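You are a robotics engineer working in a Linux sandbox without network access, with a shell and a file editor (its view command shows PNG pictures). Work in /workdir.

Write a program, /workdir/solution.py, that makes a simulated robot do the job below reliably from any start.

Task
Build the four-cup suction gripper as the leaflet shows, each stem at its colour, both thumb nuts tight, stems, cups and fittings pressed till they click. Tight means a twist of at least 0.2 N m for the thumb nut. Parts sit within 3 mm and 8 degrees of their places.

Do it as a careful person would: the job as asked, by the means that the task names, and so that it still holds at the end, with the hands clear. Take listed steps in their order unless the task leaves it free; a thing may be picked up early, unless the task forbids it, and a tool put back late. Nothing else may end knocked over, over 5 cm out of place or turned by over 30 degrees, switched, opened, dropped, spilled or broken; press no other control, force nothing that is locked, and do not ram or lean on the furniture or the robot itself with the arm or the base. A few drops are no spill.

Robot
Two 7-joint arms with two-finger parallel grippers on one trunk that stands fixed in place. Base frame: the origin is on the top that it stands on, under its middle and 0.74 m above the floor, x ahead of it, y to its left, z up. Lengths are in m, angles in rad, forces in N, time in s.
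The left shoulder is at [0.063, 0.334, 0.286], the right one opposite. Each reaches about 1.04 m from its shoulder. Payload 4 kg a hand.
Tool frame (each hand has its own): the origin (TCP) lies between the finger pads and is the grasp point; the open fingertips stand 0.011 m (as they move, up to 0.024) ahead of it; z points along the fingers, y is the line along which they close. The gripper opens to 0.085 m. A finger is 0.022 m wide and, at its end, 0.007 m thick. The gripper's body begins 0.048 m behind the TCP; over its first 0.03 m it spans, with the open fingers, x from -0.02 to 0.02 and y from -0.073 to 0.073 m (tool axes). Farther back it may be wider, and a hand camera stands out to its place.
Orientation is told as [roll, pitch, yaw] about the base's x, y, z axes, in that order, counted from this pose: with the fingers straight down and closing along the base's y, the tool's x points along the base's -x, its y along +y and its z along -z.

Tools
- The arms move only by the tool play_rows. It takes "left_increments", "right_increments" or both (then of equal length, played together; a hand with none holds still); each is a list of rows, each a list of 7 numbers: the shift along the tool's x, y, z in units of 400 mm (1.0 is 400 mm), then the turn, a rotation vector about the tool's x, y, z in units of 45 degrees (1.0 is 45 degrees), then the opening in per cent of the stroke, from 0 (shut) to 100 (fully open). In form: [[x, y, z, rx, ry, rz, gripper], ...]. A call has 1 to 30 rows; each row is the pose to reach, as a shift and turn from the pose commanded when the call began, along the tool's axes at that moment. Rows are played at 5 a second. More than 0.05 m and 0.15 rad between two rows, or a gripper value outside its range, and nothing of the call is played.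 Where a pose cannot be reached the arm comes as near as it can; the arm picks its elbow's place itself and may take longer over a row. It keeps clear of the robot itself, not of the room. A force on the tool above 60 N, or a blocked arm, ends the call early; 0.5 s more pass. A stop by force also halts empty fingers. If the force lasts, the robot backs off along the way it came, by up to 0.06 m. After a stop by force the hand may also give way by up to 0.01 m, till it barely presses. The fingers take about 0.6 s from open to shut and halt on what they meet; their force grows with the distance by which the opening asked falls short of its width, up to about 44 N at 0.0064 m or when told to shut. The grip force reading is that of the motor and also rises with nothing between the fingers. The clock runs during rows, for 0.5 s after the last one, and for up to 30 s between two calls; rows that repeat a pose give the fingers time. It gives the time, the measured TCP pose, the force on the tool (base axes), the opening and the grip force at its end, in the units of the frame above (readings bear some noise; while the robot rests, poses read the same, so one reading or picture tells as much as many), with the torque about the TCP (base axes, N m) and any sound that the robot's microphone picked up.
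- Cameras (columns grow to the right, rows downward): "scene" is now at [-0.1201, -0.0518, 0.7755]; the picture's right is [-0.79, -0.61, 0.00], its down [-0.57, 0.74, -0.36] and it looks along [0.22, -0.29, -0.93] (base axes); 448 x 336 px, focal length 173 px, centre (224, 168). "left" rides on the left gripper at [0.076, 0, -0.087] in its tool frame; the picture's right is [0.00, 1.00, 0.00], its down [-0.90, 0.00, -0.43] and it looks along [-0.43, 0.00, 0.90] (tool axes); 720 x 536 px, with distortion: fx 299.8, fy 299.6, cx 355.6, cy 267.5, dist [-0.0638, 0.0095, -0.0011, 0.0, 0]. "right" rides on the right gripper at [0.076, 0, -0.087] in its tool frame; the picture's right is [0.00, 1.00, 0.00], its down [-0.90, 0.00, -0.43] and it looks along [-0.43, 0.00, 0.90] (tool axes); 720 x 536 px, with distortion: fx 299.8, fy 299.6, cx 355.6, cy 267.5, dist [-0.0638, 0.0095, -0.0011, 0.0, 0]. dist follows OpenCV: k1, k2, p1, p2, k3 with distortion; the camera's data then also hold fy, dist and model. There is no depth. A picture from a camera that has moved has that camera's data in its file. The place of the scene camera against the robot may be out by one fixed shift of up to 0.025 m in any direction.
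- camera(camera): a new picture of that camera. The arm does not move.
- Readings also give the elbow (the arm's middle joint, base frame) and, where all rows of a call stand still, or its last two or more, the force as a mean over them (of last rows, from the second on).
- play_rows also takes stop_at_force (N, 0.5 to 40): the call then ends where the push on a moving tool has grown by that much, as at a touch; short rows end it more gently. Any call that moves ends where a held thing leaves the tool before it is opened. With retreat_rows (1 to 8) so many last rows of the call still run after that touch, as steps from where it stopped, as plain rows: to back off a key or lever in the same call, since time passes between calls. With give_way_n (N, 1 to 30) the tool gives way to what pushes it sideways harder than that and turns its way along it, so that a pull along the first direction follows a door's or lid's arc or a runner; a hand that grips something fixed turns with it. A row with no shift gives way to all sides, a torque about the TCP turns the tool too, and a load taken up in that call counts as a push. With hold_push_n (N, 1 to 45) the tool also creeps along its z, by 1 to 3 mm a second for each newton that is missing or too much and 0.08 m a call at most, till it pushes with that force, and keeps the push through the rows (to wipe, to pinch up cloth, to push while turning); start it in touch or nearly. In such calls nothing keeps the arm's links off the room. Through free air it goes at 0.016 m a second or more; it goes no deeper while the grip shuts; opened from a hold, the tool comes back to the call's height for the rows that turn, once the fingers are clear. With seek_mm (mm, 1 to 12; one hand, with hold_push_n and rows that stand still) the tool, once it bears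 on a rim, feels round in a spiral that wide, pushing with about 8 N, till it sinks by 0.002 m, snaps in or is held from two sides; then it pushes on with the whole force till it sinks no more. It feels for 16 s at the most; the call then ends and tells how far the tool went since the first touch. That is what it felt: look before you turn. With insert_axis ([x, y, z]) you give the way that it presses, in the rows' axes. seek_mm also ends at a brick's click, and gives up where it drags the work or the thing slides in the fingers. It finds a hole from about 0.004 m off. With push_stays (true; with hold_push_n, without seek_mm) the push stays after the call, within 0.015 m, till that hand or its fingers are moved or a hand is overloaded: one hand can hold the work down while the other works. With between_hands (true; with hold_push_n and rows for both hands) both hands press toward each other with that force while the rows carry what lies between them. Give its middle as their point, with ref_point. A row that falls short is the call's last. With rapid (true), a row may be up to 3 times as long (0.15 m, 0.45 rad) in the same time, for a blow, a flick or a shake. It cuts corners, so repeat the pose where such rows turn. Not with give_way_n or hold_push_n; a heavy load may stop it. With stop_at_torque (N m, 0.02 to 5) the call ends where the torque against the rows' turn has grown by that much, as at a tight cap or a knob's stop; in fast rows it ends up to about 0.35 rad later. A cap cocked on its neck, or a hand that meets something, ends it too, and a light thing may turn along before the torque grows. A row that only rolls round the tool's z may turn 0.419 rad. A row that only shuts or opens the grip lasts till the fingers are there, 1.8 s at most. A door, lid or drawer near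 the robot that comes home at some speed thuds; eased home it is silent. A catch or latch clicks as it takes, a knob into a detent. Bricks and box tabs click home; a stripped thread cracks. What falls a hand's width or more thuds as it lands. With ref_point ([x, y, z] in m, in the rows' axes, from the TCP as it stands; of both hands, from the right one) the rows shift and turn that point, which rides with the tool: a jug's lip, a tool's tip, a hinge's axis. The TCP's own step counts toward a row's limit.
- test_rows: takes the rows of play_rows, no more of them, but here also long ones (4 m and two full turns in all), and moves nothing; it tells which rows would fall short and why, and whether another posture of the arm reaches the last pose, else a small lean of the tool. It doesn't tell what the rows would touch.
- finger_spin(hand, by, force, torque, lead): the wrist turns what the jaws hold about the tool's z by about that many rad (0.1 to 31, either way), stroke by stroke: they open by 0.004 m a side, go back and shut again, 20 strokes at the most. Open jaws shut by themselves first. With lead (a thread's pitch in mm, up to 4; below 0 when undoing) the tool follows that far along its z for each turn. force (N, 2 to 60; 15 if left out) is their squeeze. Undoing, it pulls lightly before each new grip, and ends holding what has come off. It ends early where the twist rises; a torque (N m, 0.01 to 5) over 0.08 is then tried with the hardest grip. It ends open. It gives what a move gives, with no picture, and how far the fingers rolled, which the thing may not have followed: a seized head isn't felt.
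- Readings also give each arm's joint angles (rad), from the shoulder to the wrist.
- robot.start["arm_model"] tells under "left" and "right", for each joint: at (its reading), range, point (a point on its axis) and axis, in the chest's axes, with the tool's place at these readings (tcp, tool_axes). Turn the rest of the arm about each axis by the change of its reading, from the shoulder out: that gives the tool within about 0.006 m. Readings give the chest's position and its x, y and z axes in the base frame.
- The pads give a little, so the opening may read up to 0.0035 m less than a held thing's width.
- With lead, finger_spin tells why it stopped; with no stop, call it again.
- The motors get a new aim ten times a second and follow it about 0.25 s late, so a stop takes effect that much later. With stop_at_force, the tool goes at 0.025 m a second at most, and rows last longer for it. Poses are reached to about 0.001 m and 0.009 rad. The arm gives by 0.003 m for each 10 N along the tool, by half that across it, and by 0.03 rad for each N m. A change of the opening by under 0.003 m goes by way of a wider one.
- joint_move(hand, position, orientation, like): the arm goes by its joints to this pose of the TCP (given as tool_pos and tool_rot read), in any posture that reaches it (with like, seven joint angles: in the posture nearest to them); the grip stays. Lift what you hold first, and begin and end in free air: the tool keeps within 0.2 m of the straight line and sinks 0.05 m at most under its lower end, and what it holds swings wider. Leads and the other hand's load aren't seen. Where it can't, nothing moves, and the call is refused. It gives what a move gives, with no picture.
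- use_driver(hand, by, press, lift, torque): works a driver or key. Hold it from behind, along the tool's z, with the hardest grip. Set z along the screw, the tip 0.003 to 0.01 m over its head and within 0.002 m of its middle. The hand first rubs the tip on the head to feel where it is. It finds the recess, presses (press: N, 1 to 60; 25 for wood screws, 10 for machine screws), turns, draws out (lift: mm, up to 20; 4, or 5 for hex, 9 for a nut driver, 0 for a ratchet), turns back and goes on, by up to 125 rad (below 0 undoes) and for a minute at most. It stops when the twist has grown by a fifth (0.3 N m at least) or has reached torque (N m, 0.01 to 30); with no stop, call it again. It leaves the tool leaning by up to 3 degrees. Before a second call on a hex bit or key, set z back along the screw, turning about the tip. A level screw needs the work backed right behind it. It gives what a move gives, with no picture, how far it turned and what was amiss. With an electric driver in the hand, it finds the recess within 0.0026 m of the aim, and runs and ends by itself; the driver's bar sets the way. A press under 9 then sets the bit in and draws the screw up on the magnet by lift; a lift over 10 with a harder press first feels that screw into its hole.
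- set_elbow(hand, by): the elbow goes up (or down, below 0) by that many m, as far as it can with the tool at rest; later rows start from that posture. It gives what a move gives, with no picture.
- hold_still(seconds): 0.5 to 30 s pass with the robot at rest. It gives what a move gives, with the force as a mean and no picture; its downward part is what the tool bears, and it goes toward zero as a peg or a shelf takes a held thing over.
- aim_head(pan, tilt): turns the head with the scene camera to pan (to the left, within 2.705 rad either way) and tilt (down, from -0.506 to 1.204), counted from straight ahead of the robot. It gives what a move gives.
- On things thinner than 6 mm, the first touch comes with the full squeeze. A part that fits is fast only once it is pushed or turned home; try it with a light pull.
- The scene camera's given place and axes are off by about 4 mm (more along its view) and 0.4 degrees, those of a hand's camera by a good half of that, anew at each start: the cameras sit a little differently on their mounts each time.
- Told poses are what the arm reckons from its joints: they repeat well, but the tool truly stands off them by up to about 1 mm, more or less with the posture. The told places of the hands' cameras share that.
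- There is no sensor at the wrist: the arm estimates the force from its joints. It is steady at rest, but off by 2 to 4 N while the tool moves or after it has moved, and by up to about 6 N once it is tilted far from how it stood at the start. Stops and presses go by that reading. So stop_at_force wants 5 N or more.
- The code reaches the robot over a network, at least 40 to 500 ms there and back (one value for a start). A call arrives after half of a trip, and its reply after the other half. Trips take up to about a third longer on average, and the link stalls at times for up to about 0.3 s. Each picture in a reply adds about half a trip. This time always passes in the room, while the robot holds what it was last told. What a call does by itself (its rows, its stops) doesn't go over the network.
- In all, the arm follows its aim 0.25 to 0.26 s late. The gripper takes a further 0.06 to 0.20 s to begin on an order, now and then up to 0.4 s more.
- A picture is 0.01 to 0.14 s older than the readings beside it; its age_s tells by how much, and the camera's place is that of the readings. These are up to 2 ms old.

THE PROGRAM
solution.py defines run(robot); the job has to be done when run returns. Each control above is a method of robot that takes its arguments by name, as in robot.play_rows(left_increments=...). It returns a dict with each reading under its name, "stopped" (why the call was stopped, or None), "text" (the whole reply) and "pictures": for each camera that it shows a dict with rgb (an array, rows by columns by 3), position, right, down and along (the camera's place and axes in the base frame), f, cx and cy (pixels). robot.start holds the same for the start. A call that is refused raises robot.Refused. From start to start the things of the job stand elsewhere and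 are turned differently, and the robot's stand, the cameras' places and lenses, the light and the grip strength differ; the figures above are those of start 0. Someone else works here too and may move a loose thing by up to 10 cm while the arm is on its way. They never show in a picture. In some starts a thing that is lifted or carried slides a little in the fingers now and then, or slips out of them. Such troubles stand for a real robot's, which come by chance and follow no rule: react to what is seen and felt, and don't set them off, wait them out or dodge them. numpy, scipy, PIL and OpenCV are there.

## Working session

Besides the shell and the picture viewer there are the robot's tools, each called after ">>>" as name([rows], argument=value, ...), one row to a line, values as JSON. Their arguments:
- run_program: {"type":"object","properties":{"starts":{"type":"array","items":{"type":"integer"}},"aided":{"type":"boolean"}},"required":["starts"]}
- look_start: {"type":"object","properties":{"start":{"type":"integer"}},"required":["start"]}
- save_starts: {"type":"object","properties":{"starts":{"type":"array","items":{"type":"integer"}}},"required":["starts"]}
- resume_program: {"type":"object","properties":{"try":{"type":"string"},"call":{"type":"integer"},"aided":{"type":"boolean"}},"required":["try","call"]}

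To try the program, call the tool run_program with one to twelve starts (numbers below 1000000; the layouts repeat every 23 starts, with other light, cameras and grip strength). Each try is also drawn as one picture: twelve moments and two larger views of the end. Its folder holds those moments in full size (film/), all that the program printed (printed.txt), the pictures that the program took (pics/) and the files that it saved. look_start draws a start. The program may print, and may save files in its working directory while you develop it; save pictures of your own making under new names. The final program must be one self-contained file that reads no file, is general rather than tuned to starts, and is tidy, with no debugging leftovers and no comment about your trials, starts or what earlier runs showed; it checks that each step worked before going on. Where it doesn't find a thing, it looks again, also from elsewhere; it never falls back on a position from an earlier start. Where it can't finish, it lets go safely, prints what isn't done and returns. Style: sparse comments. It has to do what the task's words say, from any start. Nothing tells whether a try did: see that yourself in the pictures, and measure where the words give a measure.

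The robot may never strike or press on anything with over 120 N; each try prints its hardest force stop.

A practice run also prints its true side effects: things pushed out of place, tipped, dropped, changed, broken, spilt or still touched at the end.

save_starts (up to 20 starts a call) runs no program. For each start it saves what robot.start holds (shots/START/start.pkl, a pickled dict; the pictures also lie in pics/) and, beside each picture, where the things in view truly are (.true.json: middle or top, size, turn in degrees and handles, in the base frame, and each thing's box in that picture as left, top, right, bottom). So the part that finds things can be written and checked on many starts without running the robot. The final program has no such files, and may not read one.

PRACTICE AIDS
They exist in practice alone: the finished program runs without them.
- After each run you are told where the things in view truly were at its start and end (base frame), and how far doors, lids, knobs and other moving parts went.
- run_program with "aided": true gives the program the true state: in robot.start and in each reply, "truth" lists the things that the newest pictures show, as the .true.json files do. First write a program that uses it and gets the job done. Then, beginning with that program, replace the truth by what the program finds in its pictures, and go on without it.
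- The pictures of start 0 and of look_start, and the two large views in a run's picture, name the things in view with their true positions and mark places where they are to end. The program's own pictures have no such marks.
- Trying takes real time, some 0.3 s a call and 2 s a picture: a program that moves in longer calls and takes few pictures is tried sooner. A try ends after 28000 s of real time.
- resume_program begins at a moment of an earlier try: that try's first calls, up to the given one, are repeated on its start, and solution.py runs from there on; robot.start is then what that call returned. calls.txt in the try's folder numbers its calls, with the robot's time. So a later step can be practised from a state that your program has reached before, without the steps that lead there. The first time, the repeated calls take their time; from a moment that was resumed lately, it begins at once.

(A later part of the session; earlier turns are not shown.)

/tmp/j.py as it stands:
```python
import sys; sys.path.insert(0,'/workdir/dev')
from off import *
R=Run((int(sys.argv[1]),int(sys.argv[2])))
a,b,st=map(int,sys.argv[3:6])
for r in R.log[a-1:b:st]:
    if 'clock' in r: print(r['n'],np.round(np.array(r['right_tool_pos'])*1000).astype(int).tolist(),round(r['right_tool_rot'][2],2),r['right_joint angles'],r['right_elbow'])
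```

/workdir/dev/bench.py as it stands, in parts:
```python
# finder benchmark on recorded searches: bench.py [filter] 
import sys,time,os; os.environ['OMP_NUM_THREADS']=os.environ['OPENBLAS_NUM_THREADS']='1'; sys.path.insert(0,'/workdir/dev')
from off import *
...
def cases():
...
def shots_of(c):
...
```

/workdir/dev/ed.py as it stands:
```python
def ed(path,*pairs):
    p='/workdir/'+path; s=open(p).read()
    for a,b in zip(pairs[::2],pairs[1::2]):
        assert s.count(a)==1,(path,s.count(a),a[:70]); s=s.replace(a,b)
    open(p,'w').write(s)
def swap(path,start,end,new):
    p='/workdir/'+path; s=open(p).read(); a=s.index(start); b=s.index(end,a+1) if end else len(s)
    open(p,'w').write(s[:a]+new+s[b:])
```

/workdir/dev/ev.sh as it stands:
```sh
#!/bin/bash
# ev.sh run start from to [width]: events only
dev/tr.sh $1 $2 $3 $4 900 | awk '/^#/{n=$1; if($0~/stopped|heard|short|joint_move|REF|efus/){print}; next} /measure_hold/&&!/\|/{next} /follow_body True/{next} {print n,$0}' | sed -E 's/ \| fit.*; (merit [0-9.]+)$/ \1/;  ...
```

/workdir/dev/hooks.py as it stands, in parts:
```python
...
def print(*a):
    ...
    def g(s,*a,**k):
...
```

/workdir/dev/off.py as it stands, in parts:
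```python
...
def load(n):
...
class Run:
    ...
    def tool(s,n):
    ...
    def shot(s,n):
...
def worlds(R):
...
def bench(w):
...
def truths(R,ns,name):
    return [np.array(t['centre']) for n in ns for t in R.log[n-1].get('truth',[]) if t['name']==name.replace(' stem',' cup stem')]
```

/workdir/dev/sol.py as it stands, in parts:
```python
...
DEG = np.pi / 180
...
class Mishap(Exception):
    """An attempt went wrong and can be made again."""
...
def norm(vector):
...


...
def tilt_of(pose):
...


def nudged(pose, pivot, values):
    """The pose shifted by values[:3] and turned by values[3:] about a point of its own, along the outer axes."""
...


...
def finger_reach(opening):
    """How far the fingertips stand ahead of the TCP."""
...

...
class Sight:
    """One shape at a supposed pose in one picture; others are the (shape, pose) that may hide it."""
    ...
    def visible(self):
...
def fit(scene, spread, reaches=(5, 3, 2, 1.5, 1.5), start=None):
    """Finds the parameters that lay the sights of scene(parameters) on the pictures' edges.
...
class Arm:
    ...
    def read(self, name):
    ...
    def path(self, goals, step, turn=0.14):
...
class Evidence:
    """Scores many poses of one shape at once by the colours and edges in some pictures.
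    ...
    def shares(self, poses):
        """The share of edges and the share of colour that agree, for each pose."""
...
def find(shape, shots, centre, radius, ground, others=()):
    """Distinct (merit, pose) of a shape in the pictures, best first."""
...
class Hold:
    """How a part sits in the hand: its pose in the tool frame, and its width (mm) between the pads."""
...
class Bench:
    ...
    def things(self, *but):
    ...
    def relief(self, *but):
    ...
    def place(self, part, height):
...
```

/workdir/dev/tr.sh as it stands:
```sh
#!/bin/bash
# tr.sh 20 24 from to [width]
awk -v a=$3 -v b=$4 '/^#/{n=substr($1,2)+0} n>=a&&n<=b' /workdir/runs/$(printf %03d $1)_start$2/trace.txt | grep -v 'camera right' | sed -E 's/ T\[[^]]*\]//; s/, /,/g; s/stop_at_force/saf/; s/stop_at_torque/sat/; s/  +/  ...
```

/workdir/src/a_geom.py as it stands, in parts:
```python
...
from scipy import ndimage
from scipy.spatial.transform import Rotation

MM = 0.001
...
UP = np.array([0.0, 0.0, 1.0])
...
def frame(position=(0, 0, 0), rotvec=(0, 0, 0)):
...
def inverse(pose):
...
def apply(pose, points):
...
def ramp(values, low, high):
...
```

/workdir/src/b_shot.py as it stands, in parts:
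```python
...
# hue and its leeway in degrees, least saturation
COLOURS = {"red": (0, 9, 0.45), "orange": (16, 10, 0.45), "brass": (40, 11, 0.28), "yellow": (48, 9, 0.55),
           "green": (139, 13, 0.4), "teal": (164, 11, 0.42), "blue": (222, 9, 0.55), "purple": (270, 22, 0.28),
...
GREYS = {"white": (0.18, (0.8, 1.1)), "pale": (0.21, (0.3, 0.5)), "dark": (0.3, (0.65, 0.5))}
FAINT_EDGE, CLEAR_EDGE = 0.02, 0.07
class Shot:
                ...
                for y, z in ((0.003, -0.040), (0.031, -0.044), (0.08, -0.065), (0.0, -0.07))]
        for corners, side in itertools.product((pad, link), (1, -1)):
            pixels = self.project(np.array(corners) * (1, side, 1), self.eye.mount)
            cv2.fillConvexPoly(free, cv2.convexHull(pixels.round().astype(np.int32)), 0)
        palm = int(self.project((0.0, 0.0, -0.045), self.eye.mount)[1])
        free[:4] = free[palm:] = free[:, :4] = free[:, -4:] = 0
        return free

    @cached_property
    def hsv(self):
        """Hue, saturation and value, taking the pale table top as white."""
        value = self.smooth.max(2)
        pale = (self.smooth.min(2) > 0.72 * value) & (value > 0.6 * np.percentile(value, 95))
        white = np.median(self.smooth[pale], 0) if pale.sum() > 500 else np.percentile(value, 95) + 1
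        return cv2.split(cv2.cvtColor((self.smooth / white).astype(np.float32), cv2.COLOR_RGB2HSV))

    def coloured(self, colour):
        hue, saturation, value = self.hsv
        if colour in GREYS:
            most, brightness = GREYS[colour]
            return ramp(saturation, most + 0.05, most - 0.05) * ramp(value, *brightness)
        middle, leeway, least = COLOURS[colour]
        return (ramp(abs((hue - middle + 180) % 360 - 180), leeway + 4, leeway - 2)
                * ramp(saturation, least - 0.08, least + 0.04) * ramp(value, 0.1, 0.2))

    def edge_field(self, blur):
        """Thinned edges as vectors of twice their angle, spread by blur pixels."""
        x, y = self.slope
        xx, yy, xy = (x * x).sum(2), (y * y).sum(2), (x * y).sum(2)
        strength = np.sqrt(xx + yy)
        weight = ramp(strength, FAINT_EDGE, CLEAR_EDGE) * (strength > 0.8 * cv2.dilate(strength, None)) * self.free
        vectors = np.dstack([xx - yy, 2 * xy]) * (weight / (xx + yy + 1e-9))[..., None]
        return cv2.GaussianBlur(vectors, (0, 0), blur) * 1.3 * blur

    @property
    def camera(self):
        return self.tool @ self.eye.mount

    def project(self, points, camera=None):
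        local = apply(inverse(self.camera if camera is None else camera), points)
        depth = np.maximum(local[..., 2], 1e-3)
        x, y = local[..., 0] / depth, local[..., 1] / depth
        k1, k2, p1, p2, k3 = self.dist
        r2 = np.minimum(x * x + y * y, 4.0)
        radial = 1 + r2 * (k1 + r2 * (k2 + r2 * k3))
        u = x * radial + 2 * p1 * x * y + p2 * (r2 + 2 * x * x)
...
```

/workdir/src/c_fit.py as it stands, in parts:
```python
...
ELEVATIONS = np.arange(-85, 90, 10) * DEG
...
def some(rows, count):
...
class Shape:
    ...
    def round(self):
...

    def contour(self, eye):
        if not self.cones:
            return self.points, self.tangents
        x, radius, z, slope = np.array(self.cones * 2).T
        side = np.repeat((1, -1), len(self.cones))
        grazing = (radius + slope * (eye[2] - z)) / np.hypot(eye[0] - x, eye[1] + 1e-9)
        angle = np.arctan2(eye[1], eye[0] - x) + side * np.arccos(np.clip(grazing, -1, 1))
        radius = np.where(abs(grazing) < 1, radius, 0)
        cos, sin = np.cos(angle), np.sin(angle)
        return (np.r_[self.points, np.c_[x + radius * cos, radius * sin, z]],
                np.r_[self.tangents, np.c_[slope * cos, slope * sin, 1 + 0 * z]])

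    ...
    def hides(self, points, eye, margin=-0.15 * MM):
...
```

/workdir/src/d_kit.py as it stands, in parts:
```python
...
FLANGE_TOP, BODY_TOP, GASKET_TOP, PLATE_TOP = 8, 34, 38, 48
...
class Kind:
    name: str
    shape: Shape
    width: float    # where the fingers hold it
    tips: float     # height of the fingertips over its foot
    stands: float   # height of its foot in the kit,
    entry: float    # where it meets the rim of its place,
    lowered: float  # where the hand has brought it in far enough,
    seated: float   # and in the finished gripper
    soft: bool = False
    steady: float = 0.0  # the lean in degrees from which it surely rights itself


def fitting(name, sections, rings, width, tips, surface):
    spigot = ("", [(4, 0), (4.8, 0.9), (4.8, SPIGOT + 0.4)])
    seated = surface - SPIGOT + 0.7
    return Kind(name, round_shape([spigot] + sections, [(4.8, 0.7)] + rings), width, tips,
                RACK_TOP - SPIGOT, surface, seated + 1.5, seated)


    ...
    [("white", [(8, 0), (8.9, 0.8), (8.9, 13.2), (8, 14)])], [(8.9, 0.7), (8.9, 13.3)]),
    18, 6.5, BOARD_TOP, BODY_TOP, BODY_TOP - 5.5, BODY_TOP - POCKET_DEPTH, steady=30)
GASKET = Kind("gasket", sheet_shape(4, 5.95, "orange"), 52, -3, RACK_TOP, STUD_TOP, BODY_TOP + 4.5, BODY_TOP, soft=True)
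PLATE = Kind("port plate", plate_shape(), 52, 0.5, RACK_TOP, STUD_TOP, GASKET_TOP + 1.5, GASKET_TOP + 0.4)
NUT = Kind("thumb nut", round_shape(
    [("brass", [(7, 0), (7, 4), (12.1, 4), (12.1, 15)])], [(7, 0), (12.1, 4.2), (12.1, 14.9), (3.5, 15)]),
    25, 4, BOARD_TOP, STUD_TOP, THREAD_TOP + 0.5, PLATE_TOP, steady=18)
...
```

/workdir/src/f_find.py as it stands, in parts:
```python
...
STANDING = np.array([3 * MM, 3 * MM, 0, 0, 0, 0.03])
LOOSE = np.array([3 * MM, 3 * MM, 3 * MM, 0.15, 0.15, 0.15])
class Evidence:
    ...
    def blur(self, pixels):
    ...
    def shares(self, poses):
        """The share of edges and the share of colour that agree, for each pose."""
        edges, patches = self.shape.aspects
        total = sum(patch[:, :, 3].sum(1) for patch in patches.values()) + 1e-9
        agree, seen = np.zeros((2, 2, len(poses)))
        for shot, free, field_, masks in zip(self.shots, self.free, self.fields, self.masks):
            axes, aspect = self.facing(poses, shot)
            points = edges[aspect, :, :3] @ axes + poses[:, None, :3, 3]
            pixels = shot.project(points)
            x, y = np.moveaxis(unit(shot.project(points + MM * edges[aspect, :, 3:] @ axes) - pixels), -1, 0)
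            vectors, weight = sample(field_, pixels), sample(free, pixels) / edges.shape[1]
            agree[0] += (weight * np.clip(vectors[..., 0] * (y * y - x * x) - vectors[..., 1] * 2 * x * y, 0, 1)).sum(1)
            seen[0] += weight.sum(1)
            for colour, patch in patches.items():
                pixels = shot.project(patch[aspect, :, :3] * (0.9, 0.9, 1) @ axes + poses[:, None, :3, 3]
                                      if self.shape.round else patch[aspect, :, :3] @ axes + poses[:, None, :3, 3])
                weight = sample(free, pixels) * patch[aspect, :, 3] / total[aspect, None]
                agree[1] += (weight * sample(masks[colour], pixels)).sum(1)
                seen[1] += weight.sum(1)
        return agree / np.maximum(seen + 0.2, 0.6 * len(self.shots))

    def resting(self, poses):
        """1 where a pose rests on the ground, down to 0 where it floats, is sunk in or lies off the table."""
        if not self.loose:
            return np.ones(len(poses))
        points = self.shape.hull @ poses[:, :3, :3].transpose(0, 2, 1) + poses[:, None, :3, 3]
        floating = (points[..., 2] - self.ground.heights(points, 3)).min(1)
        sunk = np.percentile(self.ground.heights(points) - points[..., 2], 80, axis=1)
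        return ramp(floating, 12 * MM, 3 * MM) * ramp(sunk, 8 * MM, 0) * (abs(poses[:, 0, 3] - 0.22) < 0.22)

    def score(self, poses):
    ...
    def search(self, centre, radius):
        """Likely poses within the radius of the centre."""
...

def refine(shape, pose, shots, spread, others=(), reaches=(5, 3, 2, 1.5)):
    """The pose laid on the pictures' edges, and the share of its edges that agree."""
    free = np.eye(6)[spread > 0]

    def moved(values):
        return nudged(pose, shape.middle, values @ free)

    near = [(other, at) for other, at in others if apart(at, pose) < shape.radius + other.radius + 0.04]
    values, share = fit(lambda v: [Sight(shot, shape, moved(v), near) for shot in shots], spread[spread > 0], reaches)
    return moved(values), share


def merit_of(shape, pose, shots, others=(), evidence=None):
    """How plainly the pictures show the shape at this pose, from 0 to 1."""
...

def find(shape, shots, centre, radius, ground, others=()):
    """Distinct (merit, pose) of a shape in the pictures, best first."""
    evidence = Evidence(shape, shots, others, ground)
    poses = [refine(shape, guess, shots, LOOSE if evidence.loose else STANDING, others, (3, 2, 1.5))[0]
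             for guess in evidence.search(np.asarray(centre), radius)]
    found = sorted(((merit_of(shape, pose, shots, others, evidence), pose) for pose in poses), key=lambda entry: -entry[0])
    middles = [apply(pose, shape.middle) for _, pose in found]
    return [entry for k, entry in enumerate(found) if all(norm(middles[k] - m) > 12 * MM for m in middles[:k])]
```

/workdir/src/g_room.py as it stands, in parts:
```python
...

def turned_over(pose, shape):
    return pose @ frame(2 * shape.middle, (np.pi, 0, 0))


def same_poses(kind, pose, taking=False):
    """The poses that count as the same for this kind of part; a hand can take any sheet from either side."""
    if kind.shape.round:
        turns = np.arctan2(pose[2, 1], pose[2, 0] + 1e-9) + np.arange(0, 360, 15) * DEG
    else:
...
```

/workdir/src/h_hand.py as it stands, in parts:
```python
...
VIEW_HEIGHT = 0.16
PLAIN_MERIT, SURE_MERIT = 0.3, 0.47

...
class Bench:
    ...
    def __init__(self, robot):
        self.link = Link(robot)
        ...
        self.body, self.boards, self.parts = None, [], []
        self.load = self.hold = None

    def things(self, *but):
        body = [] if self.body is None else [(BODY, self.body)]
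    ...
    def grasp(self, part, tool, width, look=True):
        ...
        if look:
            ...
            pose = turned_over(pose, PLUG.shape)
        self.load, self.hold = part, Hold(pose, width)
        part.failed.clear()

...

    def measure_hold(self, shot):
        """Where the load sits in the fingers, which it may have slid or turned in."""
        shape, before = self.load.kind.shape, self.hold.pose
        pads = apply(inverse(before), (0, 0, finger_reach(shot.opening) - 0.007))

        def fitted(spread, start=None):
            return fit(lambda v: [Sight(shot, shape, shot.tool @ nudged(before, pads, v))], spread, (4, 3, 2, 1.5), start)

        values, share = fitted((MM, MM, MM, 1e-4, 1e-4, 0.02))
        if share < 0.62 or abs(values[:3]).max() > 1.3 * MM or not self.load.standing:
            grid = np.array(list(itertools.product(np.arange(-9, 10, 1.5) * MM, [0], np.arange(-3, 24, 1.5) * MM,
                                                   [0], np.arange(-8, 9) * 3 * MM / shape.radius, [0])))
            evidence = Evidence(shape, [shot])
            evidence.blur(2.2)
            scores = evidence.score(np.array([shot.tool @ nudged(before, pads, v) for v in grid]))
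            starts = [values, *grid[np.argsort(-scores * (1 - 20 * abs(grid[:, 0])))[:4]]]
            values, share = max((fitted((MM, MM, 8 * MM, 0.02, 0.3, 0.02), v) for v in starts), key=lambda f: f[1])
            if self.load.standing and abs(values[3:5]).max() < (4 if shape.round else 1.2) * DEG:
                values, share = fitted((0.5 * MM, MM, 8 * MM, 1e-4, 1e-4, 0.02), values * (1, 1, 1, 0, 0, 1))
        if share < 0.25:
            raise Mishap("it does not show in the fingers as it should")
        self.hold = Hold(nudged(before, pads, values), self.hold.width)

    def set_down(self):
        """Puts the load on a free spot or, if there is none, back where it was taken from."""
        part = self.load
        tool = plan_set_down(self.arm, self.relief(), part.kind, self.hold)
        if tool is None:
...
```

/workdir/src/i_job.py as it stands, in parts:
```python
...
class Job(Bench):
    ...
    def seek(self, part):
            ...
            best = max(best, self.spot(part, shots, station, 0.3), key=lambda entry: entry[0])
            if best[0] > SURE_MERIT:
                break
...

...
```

View /tmp/m.png

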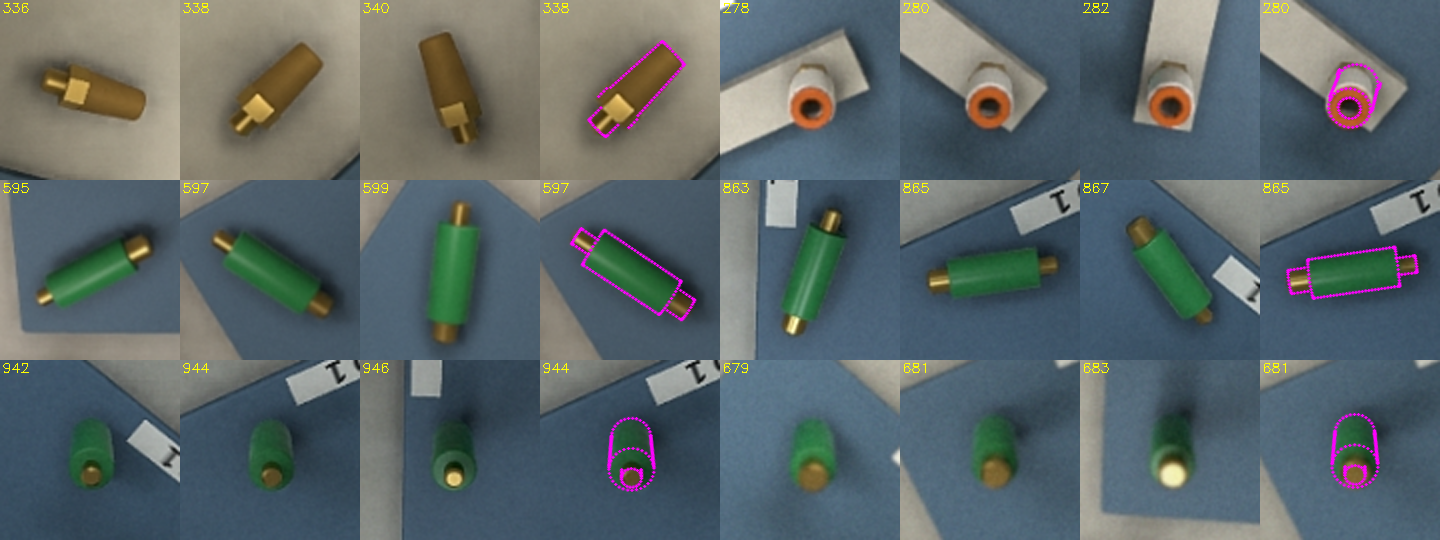

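```bash
cd /workdir; head -14 src/a_geom.py; grep -n "def " src/a_geom.py | cut -c1-80 | tr '\n' ';'; cp -r src /tmp/src_022; PYTHONPATH=dev python3 - <<'E'
from ed import *
ed('src/a_geom.py',"from scipy.spatial.transform import Rotation","from scipy.spatial import KDTree\nfrom scipy.spatial.transform import Rotation")
s=open('src/c_fit.py').read(); a=s.index('    @cached_property\n    def aspects'); b=s.index('    def contour')
s=s[:a]+'''    @cached_property
    def aspects(self):
        """For each elevation of the eye: samples of the edges in sight, and weighted samples for each colour."""
        edges, patches = [], {colour: [] for colour in sorted(set(self.colours) - {""})}
        for elevation in ELEVATIONS if self.round else ELEVATIONS[-1:]:
            view = frame(self.middle, (0, -elevation, 0))
            eye = apply(view, (0.25, 0, 0))
            points, tangents = self.contour(eye)
            edges.append(some(np.c_[points, tangents][~self.hides(points, eye)], 48 if self.round else 120))
            for colour, samples in patches.items():
                samples.append(self.colour_samples(colour, view))
        return np.array(edges, np.float32), {colour: np.array(patch, np.float32) for colour, patch in patches.items()}

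    def colour_samples(self, colour, view, count=24):
        """Points that show a colour from the view's x axis, and points beside them, of negative weight, that must not."""
        skin = apply(inverse(view), self.skin)
        order = np.argsort(-skin[:, 0])
        front = order[np.unique((skin[order, 1:] / (2 * MM)).round(), axis=0, return_index=True)[1]]
        own = front[self.colours[front] == colour]
        if not len(own):
            return np.zeros((2 * count, 4))
        weight = np.full(count, np.sqrt(len(own)))
        if colour in GREYS or not self.round:
            return np.c_[some(self.skin[own], 2 * count) * ((0.9, 0.9, 1) if self.round else 1), np.r_[weight, weight] / 2]
        grid = np.mgrid[-36:37, -36:37].reshape(2, -1).T * MM
        distance, nearest = KDTree(skin[own, 1:]).query(grid)
        around = np.c_[skin[own[nearest], 0], grid][abs(distance - 2.4 * MM) < 0.6 * MM]
        return np.r_[np.c_[some(self.skin[own], count) * (0.9, 0.9, 1), weight], np.c_[apply(view, some(around, count)), -weight]]

'''+s[b:]
open('src/c_fit.py','w').write(s)
ed('src/f_find.py',"patch[:, :, 3].sum(1) for","patch[:, :, 3].clip(0).sum(1) for",
"""shot.project(patch[aspect, :, :3] * (0.9, 0.9, 1) @ axes + poses[:, None, :3, 3]
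                                      if self.shape.round else patch[aspect, :, :3] @ axes + poses[:, None, :3, 3])""","shot.project(patch[aspect, :, :3] @ axes + poses[:, None, :3, 3])",
"seen[1] += weight.sum(1)","seen[1] += weight.clip(0).sum(1)",
"return agree / np.maximum","return agree.clip(0) / np.maximum",
"""        return ramp(floating, 12 * MM, 3 * MM) * ramp(sunk, 8 * MM, 0) * (abs(poses[:, 0, 3] - 0.22) < 0.22)""",
"""        aslant = ramp(abs(poses[:, 2, 2]) * np.hypot(*poses[:, :2, 2].T), 0.15, 0.45)
        return (ramp(floating, 12 * MM, 3 * MM) * ramp(sunk, 8 * MM, 0) * (1 - 0.2 * aslant)
                * (abs(poses[:, 0, 3] - 0.22) < 0.22))""",
"""    poses = [refine(shape, guess, shots, LOOSE if evidence.loose else STANDING, others, (3, 2, 1.5))[0]
             for guess in evidence.search(np.asarray(centre), radius)]
    found = sorted(((merit_of(shape, pose, shots, others, evidence), pose) for pose in poses), key=lambda entry: -entry[0])
""","""
    def judged(guesses):
        poses = [refine(shape, guess, shots, LOOSE if evidence.loose else STANDING, others, (3, 2, 1.5))[0] for guess in guesses]
        return sorted(((merit_of(shape, pose, shots, others, evidence), pose) for pose in poses), key=lambda entry: -entry[0])

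    found = judged(evidence.search(np.asarray(centre), radius))
    if found and evidence.loose and shape.round:
        found[:1] = judged([found[0][1], turned_over(found[0][1], shape)])
""")
ed('src/g_room.py','''def turned_over(pose, shape):
    return pose @ frame(2 * shape.middle, (np.pi, 0, 0))


''','')
ed('src/f_find.py','def refine(','''def turned_over(pose, shape):
    """The pose of a round shape end for end, with its thickest stretch in the same place."""
    radius = np.hypot(*shape.skin[:, :2].T)
    thick = shape.skin[radius > 0.75 * radius.max(), 2]
    return pose @ frame(UP * (thick.min() + thick.max()), (np.pi, 0, 0))


def refine(''')
ed('src/b_shot.py',"""        weight = ramp(strength, FAINT_EDGE, CLEAR_EDGE) * (strength > 0.8 * cv2.dilate(strength, None)) * self.free
""","""        crisp = (strength > 0.8 * cv2.dilate(strength, None)) & (strength > 1.15 * cv2.GaussianBlur(strength, (0, 0), 2))
        weight = ramp(strength, FAINT_EDGE, CLEAR_EDGE) * crisp * self.free
""",'"brass": (40, 11, 0.28)','"brass": (45, 16, 0.28)')
ed('src/d_kit.py','spigot = ("", [','spigot = ("brass", [','[(7, 0), (7, 4), (12.1, 4), (12.1, 15)])], [(7, 0),','[(6.4, 0), (6.4, 4), (12.1, 4), (12.1, 15)])], [(3.3, 0), (6.4, 0),')
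E
./build.sh; python3 dev/bench.py
```

```text
"""Builds the four-cup suction gripper in the order of its leaflet."""
import itertools
import re
from dataclasses import dataclass, field
from functools import cached_property, lru_cache

import cv2
import numpy as np
from scipy import ndimage
from scipy.spatial.transform import Rotation

MM = 0.001
DEG = np.pi / 180
UP = np.array([0.0, 0.0, 1.0])
27:def frame(position=(0, 0, 0), rotvec=(0, 0, 0)):;34:def flat(x, y, z=0.0, yaw=0.0):;38:def tool_at(position, yaw, pitch=0.0, roll=0.0):;44:def inverse(pose):;51:def apply(pose, points):;55:def shifted(pose, shift):;59:def raised(pose, height):;63:def at_height(pose, z):;67:def backed(tool, distance):;71:def rotvec_of(pose):;75:def yaw_of(pose):;79:def wrap(angle):;83:def norm(vector):;87:def unit(vectors):;91:def ramp(values, low, high):;95:def tilt_of(pose):;99:def nudged(pose, pivot, values):;105:def apart(a, b):;109:def apart_flat(a, b):;20/23#90 plug far7 false0.43 t0 m0.64 e1 a4            | 20/24#324 sile far17 false0.00 t95 m0.55 e3 a4         | 20/24#340 sile far2 false0.00 t95 m0.62 e1 a0         
20/24#352 sile far17 false0.00 t95 m0.55 e2 a4         | 20/26#144 nut far7 false0.00 t0 m0.62 e2 a11           | 20/26#156 nut far30 false0.00 t0 m0.24 e2 a5          
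20/26#238 nut far0 false0.00 t0 m0.63 e2 a11           | 20/27#48 plug far3 false0.31 t0 m0.77 e1 a3            | 20/28#282 coup far0 false0.21 t0 m0.55 e2 a1          
22/29#257 nut far0 false0.00 t0 m0.68 e2 a1            | 22/31#132 gask far0 false0.53 t5 m0.78 e1 a0           | 22/31#176 plat far0 false0.45 t3 m0.73 e2 a0          
22/31#370 nut far0 false0.00 t0 m0.67 e1 a5            | 22/32#82 plug far6 false0.45 t0 m0.76 e1 a2            | 22/32#160 plat far0 false0.43 t3 m0.73 e1 a0          
22/33#48 plug far4 false0.27 t0 m0.76 e1 a3            | 22/33#245 nut far7 false0.00 t180 m0.73 e4 a176 BAD    | 22/33#268 nut far0 false0.00 t180 m0.62 e3 a174 BAD   
22/33#284 nut far1 false0.00 t90 m0.52 e1 a1           | 22/33#296 nut far24 false0.00 t90 m0.65 e3 a3 bad      | 22/33#326 nut far6 false0.00 t90 m0.45 e1 a0          
22/33#338 nut far29 false0.00 t90 m0.22 e7 a1 bad      | 22/33#583 stem far3 false0.00 t110 m0.52 e1 a1         | 22/33#599 stem far3 false0.00 t90 m0.57 e1 a1         
22/34#139 plat far0 false0.42 t3 m0.71 e0 a0           | 22/34#365 plat far0 false0.41 t3 m0.70 e1 a0           | 22/34#605 nut far0 false0.00 t0 m0.68 e1 a2           
22/34#787 stem far3 false0.00 t90 m0.61 e1 a1          | 22/34#803 stem far3 false0.00 t90 m0.56 e1 a0          | 22/34#819 stem far2 false0.00 t90 m0.59 e0 a1         
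22/34#867 stem far1 false0.00 t90 m0.65 e1 a1          | 22/34#946 stem far0 false0.00 t0 m0.52 e1 a1           | 22/34#967 stem far26 false0.22 t0 m0.44 e1 a1         
22/35#62 plug far5 false0.40 t0 m0.66 e1 a3            | 22/36#144 nut far5 false0.00 t0 m0.78 e2 a9            | 22/38#272 nut far0 false0.00 t0 m0.68 e1 a3           
22/38#560 stem far3 false0.00 t90 m0.50 e1 a2          | 22/38#607 stem far2 false0.00 t90 m0.59 e1 a1          | 22/38#683 stem far0 false0.08 t180 m0.55 e3 a179 BAD  
22/38#701 stem far0 false0.09 t180 m0.53 e1 a1         | 22/38#718 stem far0 false0.00 t180 m0.53 e3 a179 BAD   | 22/38#734 stem far0 false0.07 t180 m0.53 e0 a2        
22/38#750 stem far0 false0.09 t180 m0.55 e2 a178 BAD   | 22/38#773 stem far0 false0.00 t180 m0.52 e1 a2         | 22/40#90 plug far7 false0.37 t0 m0.65 e1 a6           
22/40#325 nut far0 false0.00 t0 m0.67 e1 a4           
near 35 / 40 far 4 / 6 t 2.8482445841739126
```

```bash
cd /workdir; cat > /tmp/q.py <<'E'
import sys; sys.path.insert(0,'/workdir/dev')
from bench import *
def one(c):
    shots=shots_of(c); j=bench(c[6]); part=[p for p in j.parts if not p.known][0]; sh=part.kind.shape; O=j.things(part)
    E=Evidence(sh,shots,O,j.relief(part))
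    m,P=find(sh,shots,c[4]['centre'],.04,j.relief(part),O)[0]
    Q=refine(sh,turned_over(P,sh),shots,LOOSE,O,(3,2,1.5))[0]
    if abs(tilt_of(P)/DEG-c[4].get('tilt',0))>90: P,Q=Q,P
    line=f"{c[1]}#{c[3][-1]} {c[2][-4:]} t{c[4].get('tilt',0)}".ljust(18)
    rows=[]
    for X in (P,Q):
        d=[];w=[]
        for q in shots:
            S=Sight(q,sh,X); _,a,b=S.edges(S.visible(),2.5); d+=list(a); w+=list(b)
        d,w=np.array(d),np.array(w); g=w*np.exp(-(d/.9)**2)
        rows.append([merit_of(sh,X,shots,O,E),*E.shares(X[None]).ravel(),g.mean(),(g-.35).sum()/100,apply(X,sh.skin)[:,2].min()*1000])
    return line+' '.join(f'{k} {a:.2f}/{b:.2f}' for k,a,b in zip(('m','co','col','fine','cnt','z'),*rows))
with Pool(2) as p: print('\n'.join(p.map(one,[c for c in cases() if c[5]<.13 and c[2].split()[-1] in('nut','stem','coupler','silencer')],1)))
E
python3 /tmp/q.py
```

```text
24#340 ncer t95   m 0.59/0.41 co 0.39/0.28 col 0.85/0.73 fine 0.61/0.40 cnt 0.71/0.14 z 0.39/-2.10
26#144  nut t0    m 0.65/0.42 co 0.50/0.34 col 0.66/0.65 fine 0.76/0.48 cnt 1.23/0.51 z 6.62/10.55
26#238  nut t0    m 0.63/0.41 co 0.50/0.32 col 0.87/0.81 fine 0.67/0.46 cnt 0.92/0.43 z 45.76/47.04
28#282 pler t0    m 0.44/0.29 co 0.42/0.29 col 0.62/0.32 fine 0.65/0.52 cnt 1.01/0.39 z 9.32/15.35
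29#257  nut t0    m 0.67/0.44 co 0.46/0.31 col 0.86/0.88 fine 0.68/0.46 cnt 0.97/0.42 z 47.30/51.98
31#370  nut t0    m 0.70/0.47 co 0.54/0.39 col 0.87/0.85 fine 0.68/0.44 cnt 0.98/0.36 z 47.33/50.33
33#245  nut t180  m 0.65/0.68 co 0.49/0.58 col 0.91/0.89 fine 0.70/0.72 cnt 1.37/1.05 z 7.31/3.75
33#268  nut t180  m 0.62/0.54 co 0.43/0.44 col 0.88/0.87 fine 0.61/0.56 cnt 0.99/0.62 z 46.50/43.52
33#284  nut t90   m 0.55/0.32 co 0.33/0.23 col 0.72/0.47 fine 0.66/0.50 cnt 1.08/0.52 z 7.57/7.54
33#326  nut t90   m 0.47/0.32 co 0.21/0.18 col 0.84/0.68 fine 0.60/0.39 cnt 0.87/0.13 z 47.90/48.57
33#583 stem t110  m 0.53/0.46 co 0.39/0.33 col 0.78/0.70 fine 0.66/0.55 cnt 1.29/0.88 z -0.85/-0.43
33#599 stem t90   m 0.58/0.51 co 0.29/0.29 col 0.82/0.77 fine 0.70/0.59 cnt 1.48/1.03 z 7.52/6.83
34#605  nut t0    m 0.69/0.48 co 0.48/0.32 col 0.91/0.88 fine 0.73/0.50 cnt 1.12/0.58 z 47.10/51.67
34#787 stem t90   m 0.61/0.53 co 0.35/0.34 col 0.80/0.75 fine 0.72/0.57 cnt 1.61/0.95 z 6.77/6.00
34#803 stem t90   m 0.58/0.52 co 0.27/0.27 col 0.81/0.74 fine 0.73/0.62 cnt 1.67/1.12 z 7.50/6.49
34#819 stem t90   m 0.59/0.51 co 0.32/0.29 col 0.78/0.73 fine 0.73/0.60 cnt 1.66/1.05 z 7.78/6.60
34#867 stem t90   m 0.65/0.55 co 0.41/0.40 col 0.83/0.79 fine 0.77/0.61 cnt 1.78/1.08 z 7.50/7.20
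34#946 stem t0    m 0.55/0.48 co 0.52/0.46 col 0.54/0.54 fine 0.69/0.58 cnt 1.37/0.93 z 7.77/9.92
36#144  nut t0    m 0.79/0.58 co 0.66/0.50 col 0.89/0.89 fine 0.73/0.53 cnt 1.11/0.71 z 6.20/9.33
38#272  nut t0    m 0.68/0.43 co 0.58/0.40 col 0.88/0.86 fine 0.64/0.46 cnt 0.85/0.42 z 46.92/48.17
38#560 stem t90   m 0.50/0.44 co 0.30/0.27 col 0.73/0.75 fine 0.58/0.50 cnt 0.97/0.65 z 6.80/6.69
38#607 stem t90   m 0.61/0.56 co 0.40/0.37 col 0.75/0.75 fine 0.66/0.60 cnt 1.30/1.09 z 6.77/5.40
38#683 stem t180  m 0.52/0.52 co 0.59/0.52 col 0.46/0.58 fine 0.65/0.58 cnt 1.21/0.90 z 7.27/6.03
38#701 stem t180  m 0.53/0.49 co 0.54/0.48 col 0.51/0.53 fine 0.65/0.59 cnt 1.19/0.96 z 9.36/7.20
38#718 stem t180  m 0.47/0.49 co 0.55/0.50 col 0.42/0.52 fine 0.66/0.61 cnt 1.25/1.02 z 7.78/6.04
38#734 stem t180  m 0.50/0.49 co 0.55/0.50 col 0.45/0.49 fine 0.67/0.62 cnt 1.29/1.09 z 9.16/7.07
38#750 stem t180  m 0.42/0.50 co 0.55/0.51 col 0.40/0.50 fine 0.66/0.62 cnt 1.26/1.06 z 9.32/7.17
38#773 stem t180  m 0.51/0.49 co 0.55/0.50 col 0.48/0.51 fine 0.64/0.62 cnt 1.18/1.08 z 8.53/6.53
40#325  nut t0    m 0.69/0.46 co 0.49/0.34 col 0.79/0.70 fine 0.72/0.47 cnt 1.08/0.46 z 47.40/50.81
```

```bash
cd /workdir; PYTHONPATH=dev python3 - <<'E'
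from ed import *
s=open('src/f_find.py').read(); a=s.index('def find(')
s=s[:a]+'''def edge_support(shape, pose, shots):
    """How many of the shape's edge points the pictures bear out, less a share of all that they should."""
    sights = [Sight(shot, shape, pose) for shot in shots]
    _, distance, weight = map(np.concatenate, zip(*(sight.edges(sight.visible(), 2.5) for sight in sights)))
    return (weight * np.exp(-(distance / 0.9) ** 2) - 0.35).sum()


def find(shape, shots, centre, radius, ground, others=()):
    """Distinct (merit, pose) of a shape in the pictures, best first."""
    evidence = Evidence(shape, shots, others, ground)

    def refined(guess):
        return refine(shape, guess, shots, LOOSE if evidence.loose else STANDING, others, (3, 2, 1.5))[0]

    poses = map(refined, evidence.search(np.asarray(centre), radius))
    found = sorted(((merit_of(shape, pose, shots, others, evidence), pose) for pose in poses), key=lambda entry: -entry[0])
    if found and evidence.loose and shape.round:
        merit, pose = found[0]
        found[0] = merit, max(refined(pose), refined(turned_over(pose, shape)), key=lambda way: edge_support(shape, way, shots))
    middles = [apply(pose, shape.middle) for _, pose in found]
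    return [entry for k, entry in enumerate(found) if all(norm(middles[k] - m) > 12 * MM for m in middles[:k])]
'''
open('src/f_find.py','w').write(s)

s=open('src/h_hand.py').read(); a=s.index('    def measure_hold'); b=s.index('    def set_down')
s=s[:a]+'''    def measure_hold(self, shot):
        """Where the load sits in the fingers. One view leaves doubt, so a slide or a turn has to show plainly."""
        shape, before = self.load.kind.shape, self.taken
        pads = apply(inverse(before), (0, 0, finger_reach(shot.opening) - 0.007))

        def unlikely(v):
            return np.minimum(0.035 * (v[..., 0] / MM) ** 2, 0.15) + 9 * abs(v[..., 2]) + 0.7 * np.hypot(v[..., 3], v[..., 4])

        def fitted(slide, turn, start=None):
            return fit(lambda v: [Sight(shot, shape, shot.tool @ nudged(before, pads, v))],
                       (0.6 * MM, MM, slide, turn / 15, turn, 0.02), (4, 3, 2, 1.5), start)

        fits = [fitted(MM, 1e-3)]
        if fits[0][1] < 0.7 or abs(fits[0][0][:3]).max() > MM:
            grid = np.array(list(itertools.product(np.arange(-9, 10, 1.5) * MM, [0], np.arange(-3, 24, 1.5) * MM,
                                                   [0], np.arange(-8, 9) * 3 * MM / shape.radius, [0])))
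            evidence = Evidence(shape, [shot])
            evidence.blur(2.2)
            scores = evidence.score(np.array([shot.tool @ nudged(before, pads, v) for v in grid]))
            fits += [fitted(8 * MM, 1e-3, (0, 0, slide * MM, 0, 0, 0)) for slide in (0, 3, 6, 10)]
            fits += [fitted(8 * MM, 0.3, v) for v in grid[np.argsort(unlikely(grid) / 2 - scores)[:4]]]
        values, share = max(fits, key=lambda f: f[1] - min(unlikely(f[0]), 0.3))
        if share < 0.25:
            raise Mishap("it does not show in the fingers as it should")
        self.hold = Hold(nudged(before, pads, values), self.hold.width)

'''+s[b:]
open('src/h_hand.py','w').write(s)
ed('src/h_hand.py',"""        self.load = self.hold = None

    def things""","""        self.load = self.hold = self.taken = None

    def things""","self.load, self.hold = part, Hold(pose, width)","self.load, self.hold, self.taken = part, Hold(pose, width), pose",
"PLAIN_MERIT, SURE_MERIT = 0.3, 0.47","PLAIN_MERIT = 0.3")
ed('src/d_kit.py',"    steady: float = 0.0  # the lean in degrees from which it surely rights itself\n","    steady: float = 0.0  # the lean in degrees from which it surely rights itself\n    sure: float = 0.38   # the merit that nothing else in a picture reaches\n","steady=30)","steady=30, sure=0.52)",
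"BODY_TOP + 4.5, BODY_TOP, soft=True)","BODY_TOP + 4.5, BODY_TOP,\n              soft=True, sure=0.55)","GASKET_TOP + 0.4)","GASKET_TOP + 0.4, sure=0.5)")
ed('src/i_job.py',"best[0] > SURE_MERIT","best[0] > part.kind.sure")
E
./build.sh; cat > dev/holdtest.py <<'E'
import sys,time,os; os.environ['OMP_NUM_THREADS']=os.environ['OPENBLAS_NUM_THREADS']='1'; sys.path.insert(0,'/workdir/dev')
from off import *
from multiprocessing import Pool
def one(d):
    r=int(d.split('/')[-1][:3]); s=int(d.split('start')[1]); R=Run((r,s)); last=None; out=[]
    for w in worlds(R):
        first=w['load']!=last; last=w['load']
        if w['load'] is None or R.log[w['n']-1]['name']!='camera' or not first: continue
        j=bench(w); q=R.shot(w['n']); R.c.clear(); k=j.load.kind; j.taken=j.hold.pose
        T=[t for t in R.log[w['n']-1]['truth'] if t['name']==k.name.replace(' stem',' cup stem')]
        if not T: continue
        t=min(T,key=lambda t:norm(t['centre']-q.tool[:3,3]))
        try: j.measure_hold(q)
        except Mishap: out.append((k.name,r,s,w['n'],np.full(4,99.),np.zeros(4))); continue
        def err(H): return np.r_[(apply(H,k.shape.middle)-apply(inverse(q.tool),t['centre']))*1000,tilt_of(q.tool@H)/DEG-t.get('tilt',0)]
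        out.append((k.name,r,s,w['n'],err(j.hold.pose),err(j.taken)))
    return out
np.set_printoptions(precision=1)
with Pool(2) as p: res=sum(p.map(one,[d for r in sys.argv[1:] for d in sorted(glob.glob(f'/workdir/runs/{int(r):03d}_*'))],1),[])
for x in res:
    if (abs(x[4])>(1.5,1.5,2,2.5)).any() or (abs(x[5])>(1.8,1.8,2,2.5)).any(): print(*x)
E=np.array([x[4] for x in res if abs(x[4]).max()<5]); print(len(res),E.mean(0),E.std(0))
E
python3 dev/holdtest.py 20 22
```

```text
vacuum sensor 20 24 300 [0.4 0.4 1.1 2.2] [ 1.   0.3 -2.2  0.2]
thumb nut 20 26 326 [ 1.   0.1  0.2 -5.4] [ 0.8  0.1 -1.  -8.6]
thumb nut 22 33 253 [   0.5   -0.3    3.2 -175.7] [   0.4   -0.4    3.4 -175.7]
thumb nut 22 33 310 [  5.2  -1.5   7.3 -60. ] [  5.4  -1.2   5.9 -59.9]
green stem 22 33 543 [ 0.9 -0.1 -2.6 -0.6] [ 0.8 -0.  -1.8 -0.7]
green stem 22 38 568 [  -0.4   -0.2    1.5 -177. ] [  -0.4    0.2    0.6 -177.8]
green stem 22 38 615 [  -0.3   -0.3    0.  -178.1] [  -0.2   -0.3    0.8 -178.8]
green stem 22 38 660 [  -0.3    0.     0.5 -178.3] [  -0.3    0.3    2.1 -179. ]
194 [ 0.2 -0.   0.2 -0.1] [0.5 0.4 0.5 0.6]
```

```bash
cd /workdir; cat > /tmp/q.py <<'E'
import sys; sys.path.insert(0,'/workdir/dev')
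from bench import *
for c in cases():
    if c[2]=='green stem' and 80<c[4].get('tilt',0)<120:
        shots=shots_of(c); j=bench(c[6]); part=[p for p in j.parts if not p.known][0]; sh=part.kind.shape
        m,P=find(sh,shots,c[4]['centre'],.04,j.relief(part),j.things(part))[0]; print(c[1],c[3][-1],P[:3,2].round(2))
E
python3 /tmp/q.py; dev/ev.sh 22 34 780 870 | grep settle; dev/tr.sh 22 34 943 949 | cut -c1-200; sed -n 947,950p runs/022_start34/calls.txt; python3 /tmp/j.py 22 34 941 949 2; for s in 29 30 33 36 38; do grep -E "^#[0-9]+ [0-9.]+ l " runs/022_start$s/trace.txt | sed -n '4,6p' | sed -E 's/ T\[[^]]*\]//; s/, /,/g' | cut -c1-130; grep find_body runs/022_start$s/trace.txt | cut -c1-70; done
```

```text
33 583 [ 0.01  0.94 -0.33]
33 599 [ 0.88  0.48 -0.03]
34 787 [0.15 0.99 0.01]
34 803 [ 0.94  0.33 -0.  ]
34 819 [ 0.96  0.29 -0.01]
34 867 [-0.3  -0.95  0.02]
38 560 [-0.96 -0.27  0.03]
38 607 [ 0.31  0.95 -0.02]
#786  settle [281.0,-536.9,14.7] tilt 89 ax [0.15,0.99,0.01] yaw 81.6 standing False | 
#802  settle [277.6,-568.4,38.3] tilt 134 ax [-0.72,-0.07,-0.69] yaw 165.2 standing False | 
#818  settle [250.7,-581.5,16.1] tilt 90 ax [0.96,0.29,-0.01] yaw 16.6 standing False | 
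#866  settle [285.7,-523.9,15.1] tilt 89 ax [-0.3,-0.95,0.02] yaw -106.8 standing False | 
#943 1867.5 r p[280.3,-550.7,159.2] r[0.002,-0.002,2.681] F[-0.7,0.3,1.6] o0.0851 g0.2 
#945 1871.1 r p[280.3,-550.8,159.8] r[0.002,-0.002,1.581] F[-0.1,-0.9,2.7] o0.0851 g0.0 
 spot 
 find green stem 2s [(0.47,[280,-551,62],179)]
 settle [279.9,-550.7,61.7] tilt 179 ax [-0.0,-0.01,-1.0] yaw -156.2 standing False | 
 grasp [285.0,-560.4,44.8] tilt 130 ax [-0.36,0.67,-0.65] yaw 118.4 16.0
#947 1878.0 r p[280.0,-550.2,209.9] r[0.0,0.0,1.581] F[-1.8,0.7,1.4] o0.0851 g0.0 
 !! green stem: the arm cannot be straightened; trying again
#948 1879.9 r p[280.0,-550.4,209.5] r[0.002,-0.002,1.581] F[0.2,-0.2,0.9] o0.0851 g0.0 
#949 1891.9 r joint_move {position: [0.28000143478990536,-0.5504962839918125,0.20990856992550386],orientation: [0.002,-0.002,1.581],like: [-0.773388925752162,0.3,0,2.1,0,0.8,-0.7889790259977
947 1878.0 s play_rows
948 1879.9 s play_rows
949 1891.9 s joint_move
950 1893.6 s play_rows
941 [281, -550, 160] -2.5 [0.188, 0.443, 1.299, 2.176, 2.599, -0.915, -1.068] [0.245, -0.3051, 0.663]
943 [280, -551, 159] 2.68 [0.26, 0.677, 1.588, 2.18, 2.374, -1.117, -1.869] [0.3221, -0.2718, 0.6102]
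945 [280, -551, 160] 1.58 [0.234, 0.913, 1.796, 2.176, 2.236, -1.368, -2.752] [0.3911, -0.265, 0.5379]
947 [280, -550, 210] 1.58 [0.286, 0.859, 1.911, 2.087, 2.342, -1.468, -2.815] [0.373, -0.252, 0.5559]
949 [280, -551, 210] 1.58 [-0.904, 0.141, -0.133, 2.054, 0.028, 0.949, -0.805] [0.0919, -0.3789, 0.703]
#30 108.8 l   p[225.3,-291.4,40.5] r[-0.004,0.442,1.237] F[1.6,-1.0,-1.1] o0.054 g28.1 
#31 112.5 l   p[308.4,-289.8,38.7] r[0.003,0.438,1.551] F[-7.7,-1.7,-0.9] o0.0544 g29.3 
#32 114.6 l   p[308.3,-289.7,38.7] r[0.0,0.438,1.555] F[-0.5,-0.6,-1.4] o0.0848 g0.0 
   find_body [215.4, -316.8, 0.0] tilt 0 ax [0.0, 0.0, 1.0] yaw 70.8 |
   find_body [306.0, -317.1, 0.0] tilt 0 ax [0.0, 0.0, 1.0] yaw 87.9 |
   find_body [304.4, -314.5, 0.0] tilt 0 ax [0.0, 0.0, 1.0] yaw 88.7 |
   find_body [304.3, -314.7, 0.0] tilt 0 ax [0.0, 0.0, 1.0] yaw 88.7 |
   find_body [304.4, -314.6, 0.0] tilt 0 ax [0.0, 0.0, 1.0] yaw 88.6 |
   find_body [304.7, -314.6, 0.0] tilt 0 ax [0.0, 0.0, 1.0] yaw 88.6 |
#30 108.2 l   p[188.8,-289.2,39.5] r[-0.002,0.443,1.527] F[2.4,-0.2,-0.6] o0.054 g34.7 
#31 112.7 l   p[309.3,-277.9,37.8] r[0.007,0.436,1.553] F[-7.9,-0.7,-3.9] o0.054 g34.7 
#32 114.5 l   p[309.9,-277.7,37.4] r[0.004,0.436,1.555] F[-1.5,1.1,-0.9] o0.0847 g0.1 
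   find_body [187.5, -321.7, 0.0] tilt 0 ax [0.0, 0.0, 1.0] yaw 87.4 |
   find_body [308.9, -310.4, 0.0] tilt 0 ax [0.0, 0.0, 1.0] yaw 88.9 |
#30 110.9 l   p[220.6,-288.4,39.6] r[-0.004,0.442,1.499] F[-0.6,0.4,3.7] o0.0541 g44.8 
#31 114.6 l   p[308.5,-295.1,38.2] r[0.005,0.438,1.564] F[-6.1,-1.6,1.5] o0.0541 g44.7 
#32 116.8 l   p[309.3,-295.2,38.3] r[0.007,0.436,1.566] F[-0.4,-0.3,0.2] o0.0853 g0.2 
   find_body [219.6, -304.1, 0.0] tilt 0 ax [0.0, 0.0, 1.0] yaw 86.0 |
   find_body [309.4, -310.0, 0.0] tilt 0 ax [0.0, 0.0, 1.0] yaw 89.7 |
#30 109.8 l   p[207.7,-290.5,40.3] r[0.003,0.437,1.723] F[-0.6,-1.3,0.3] o0.0539 g21.9 
#31 114.0 l   p[306.8,-278.9,38.7] r[0.011,0.435,1.562] F[-7.8,-2.2,0.0] o0.0539 g21.6 
#32 115.8 l   p[307.2,-278.7,38.5] r[0.009,0.435,1.562] F[-0.2,-0.8,-0.2] o0.0847 g0.0 
   find_body [211.3, -315.2, 0.0] tilt 0 ax [0.0, 0.0, 1.0] yaw 98.6 |
   find_body [307.0, -303.2, 0.0] tilt 0 ax [0.0, 0.0, 1.0] yaw 89.4 |
#30 105.0 l   p[216.0,-288.6,40.4] r[0.0,0.441,1.519] F[-1.7,-0.6,-0.6] o0.054 g26.4 
#31 108.9 l   p[308.6,-285.9,39.2] r[0.006,0.438,1.553] F[-8.2,-0.6,0.0] o0.054 g26.8 
#32 110.5 l   p[308.7,-285.8,39.2] r[0.002,0.438,1.552] F[-0.9,0.2,0.4] o0.0848 g0.1 
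   find_body [215.2, -313.2, 0.0] tilt 0 ax [0.0, 0.0, 1.0] yaw 86.9 |
   find_body [308.3, -311.0, 0.0] tilt 0 ax [0.0, 0.0, 1.0] yaw 88.5 |
```

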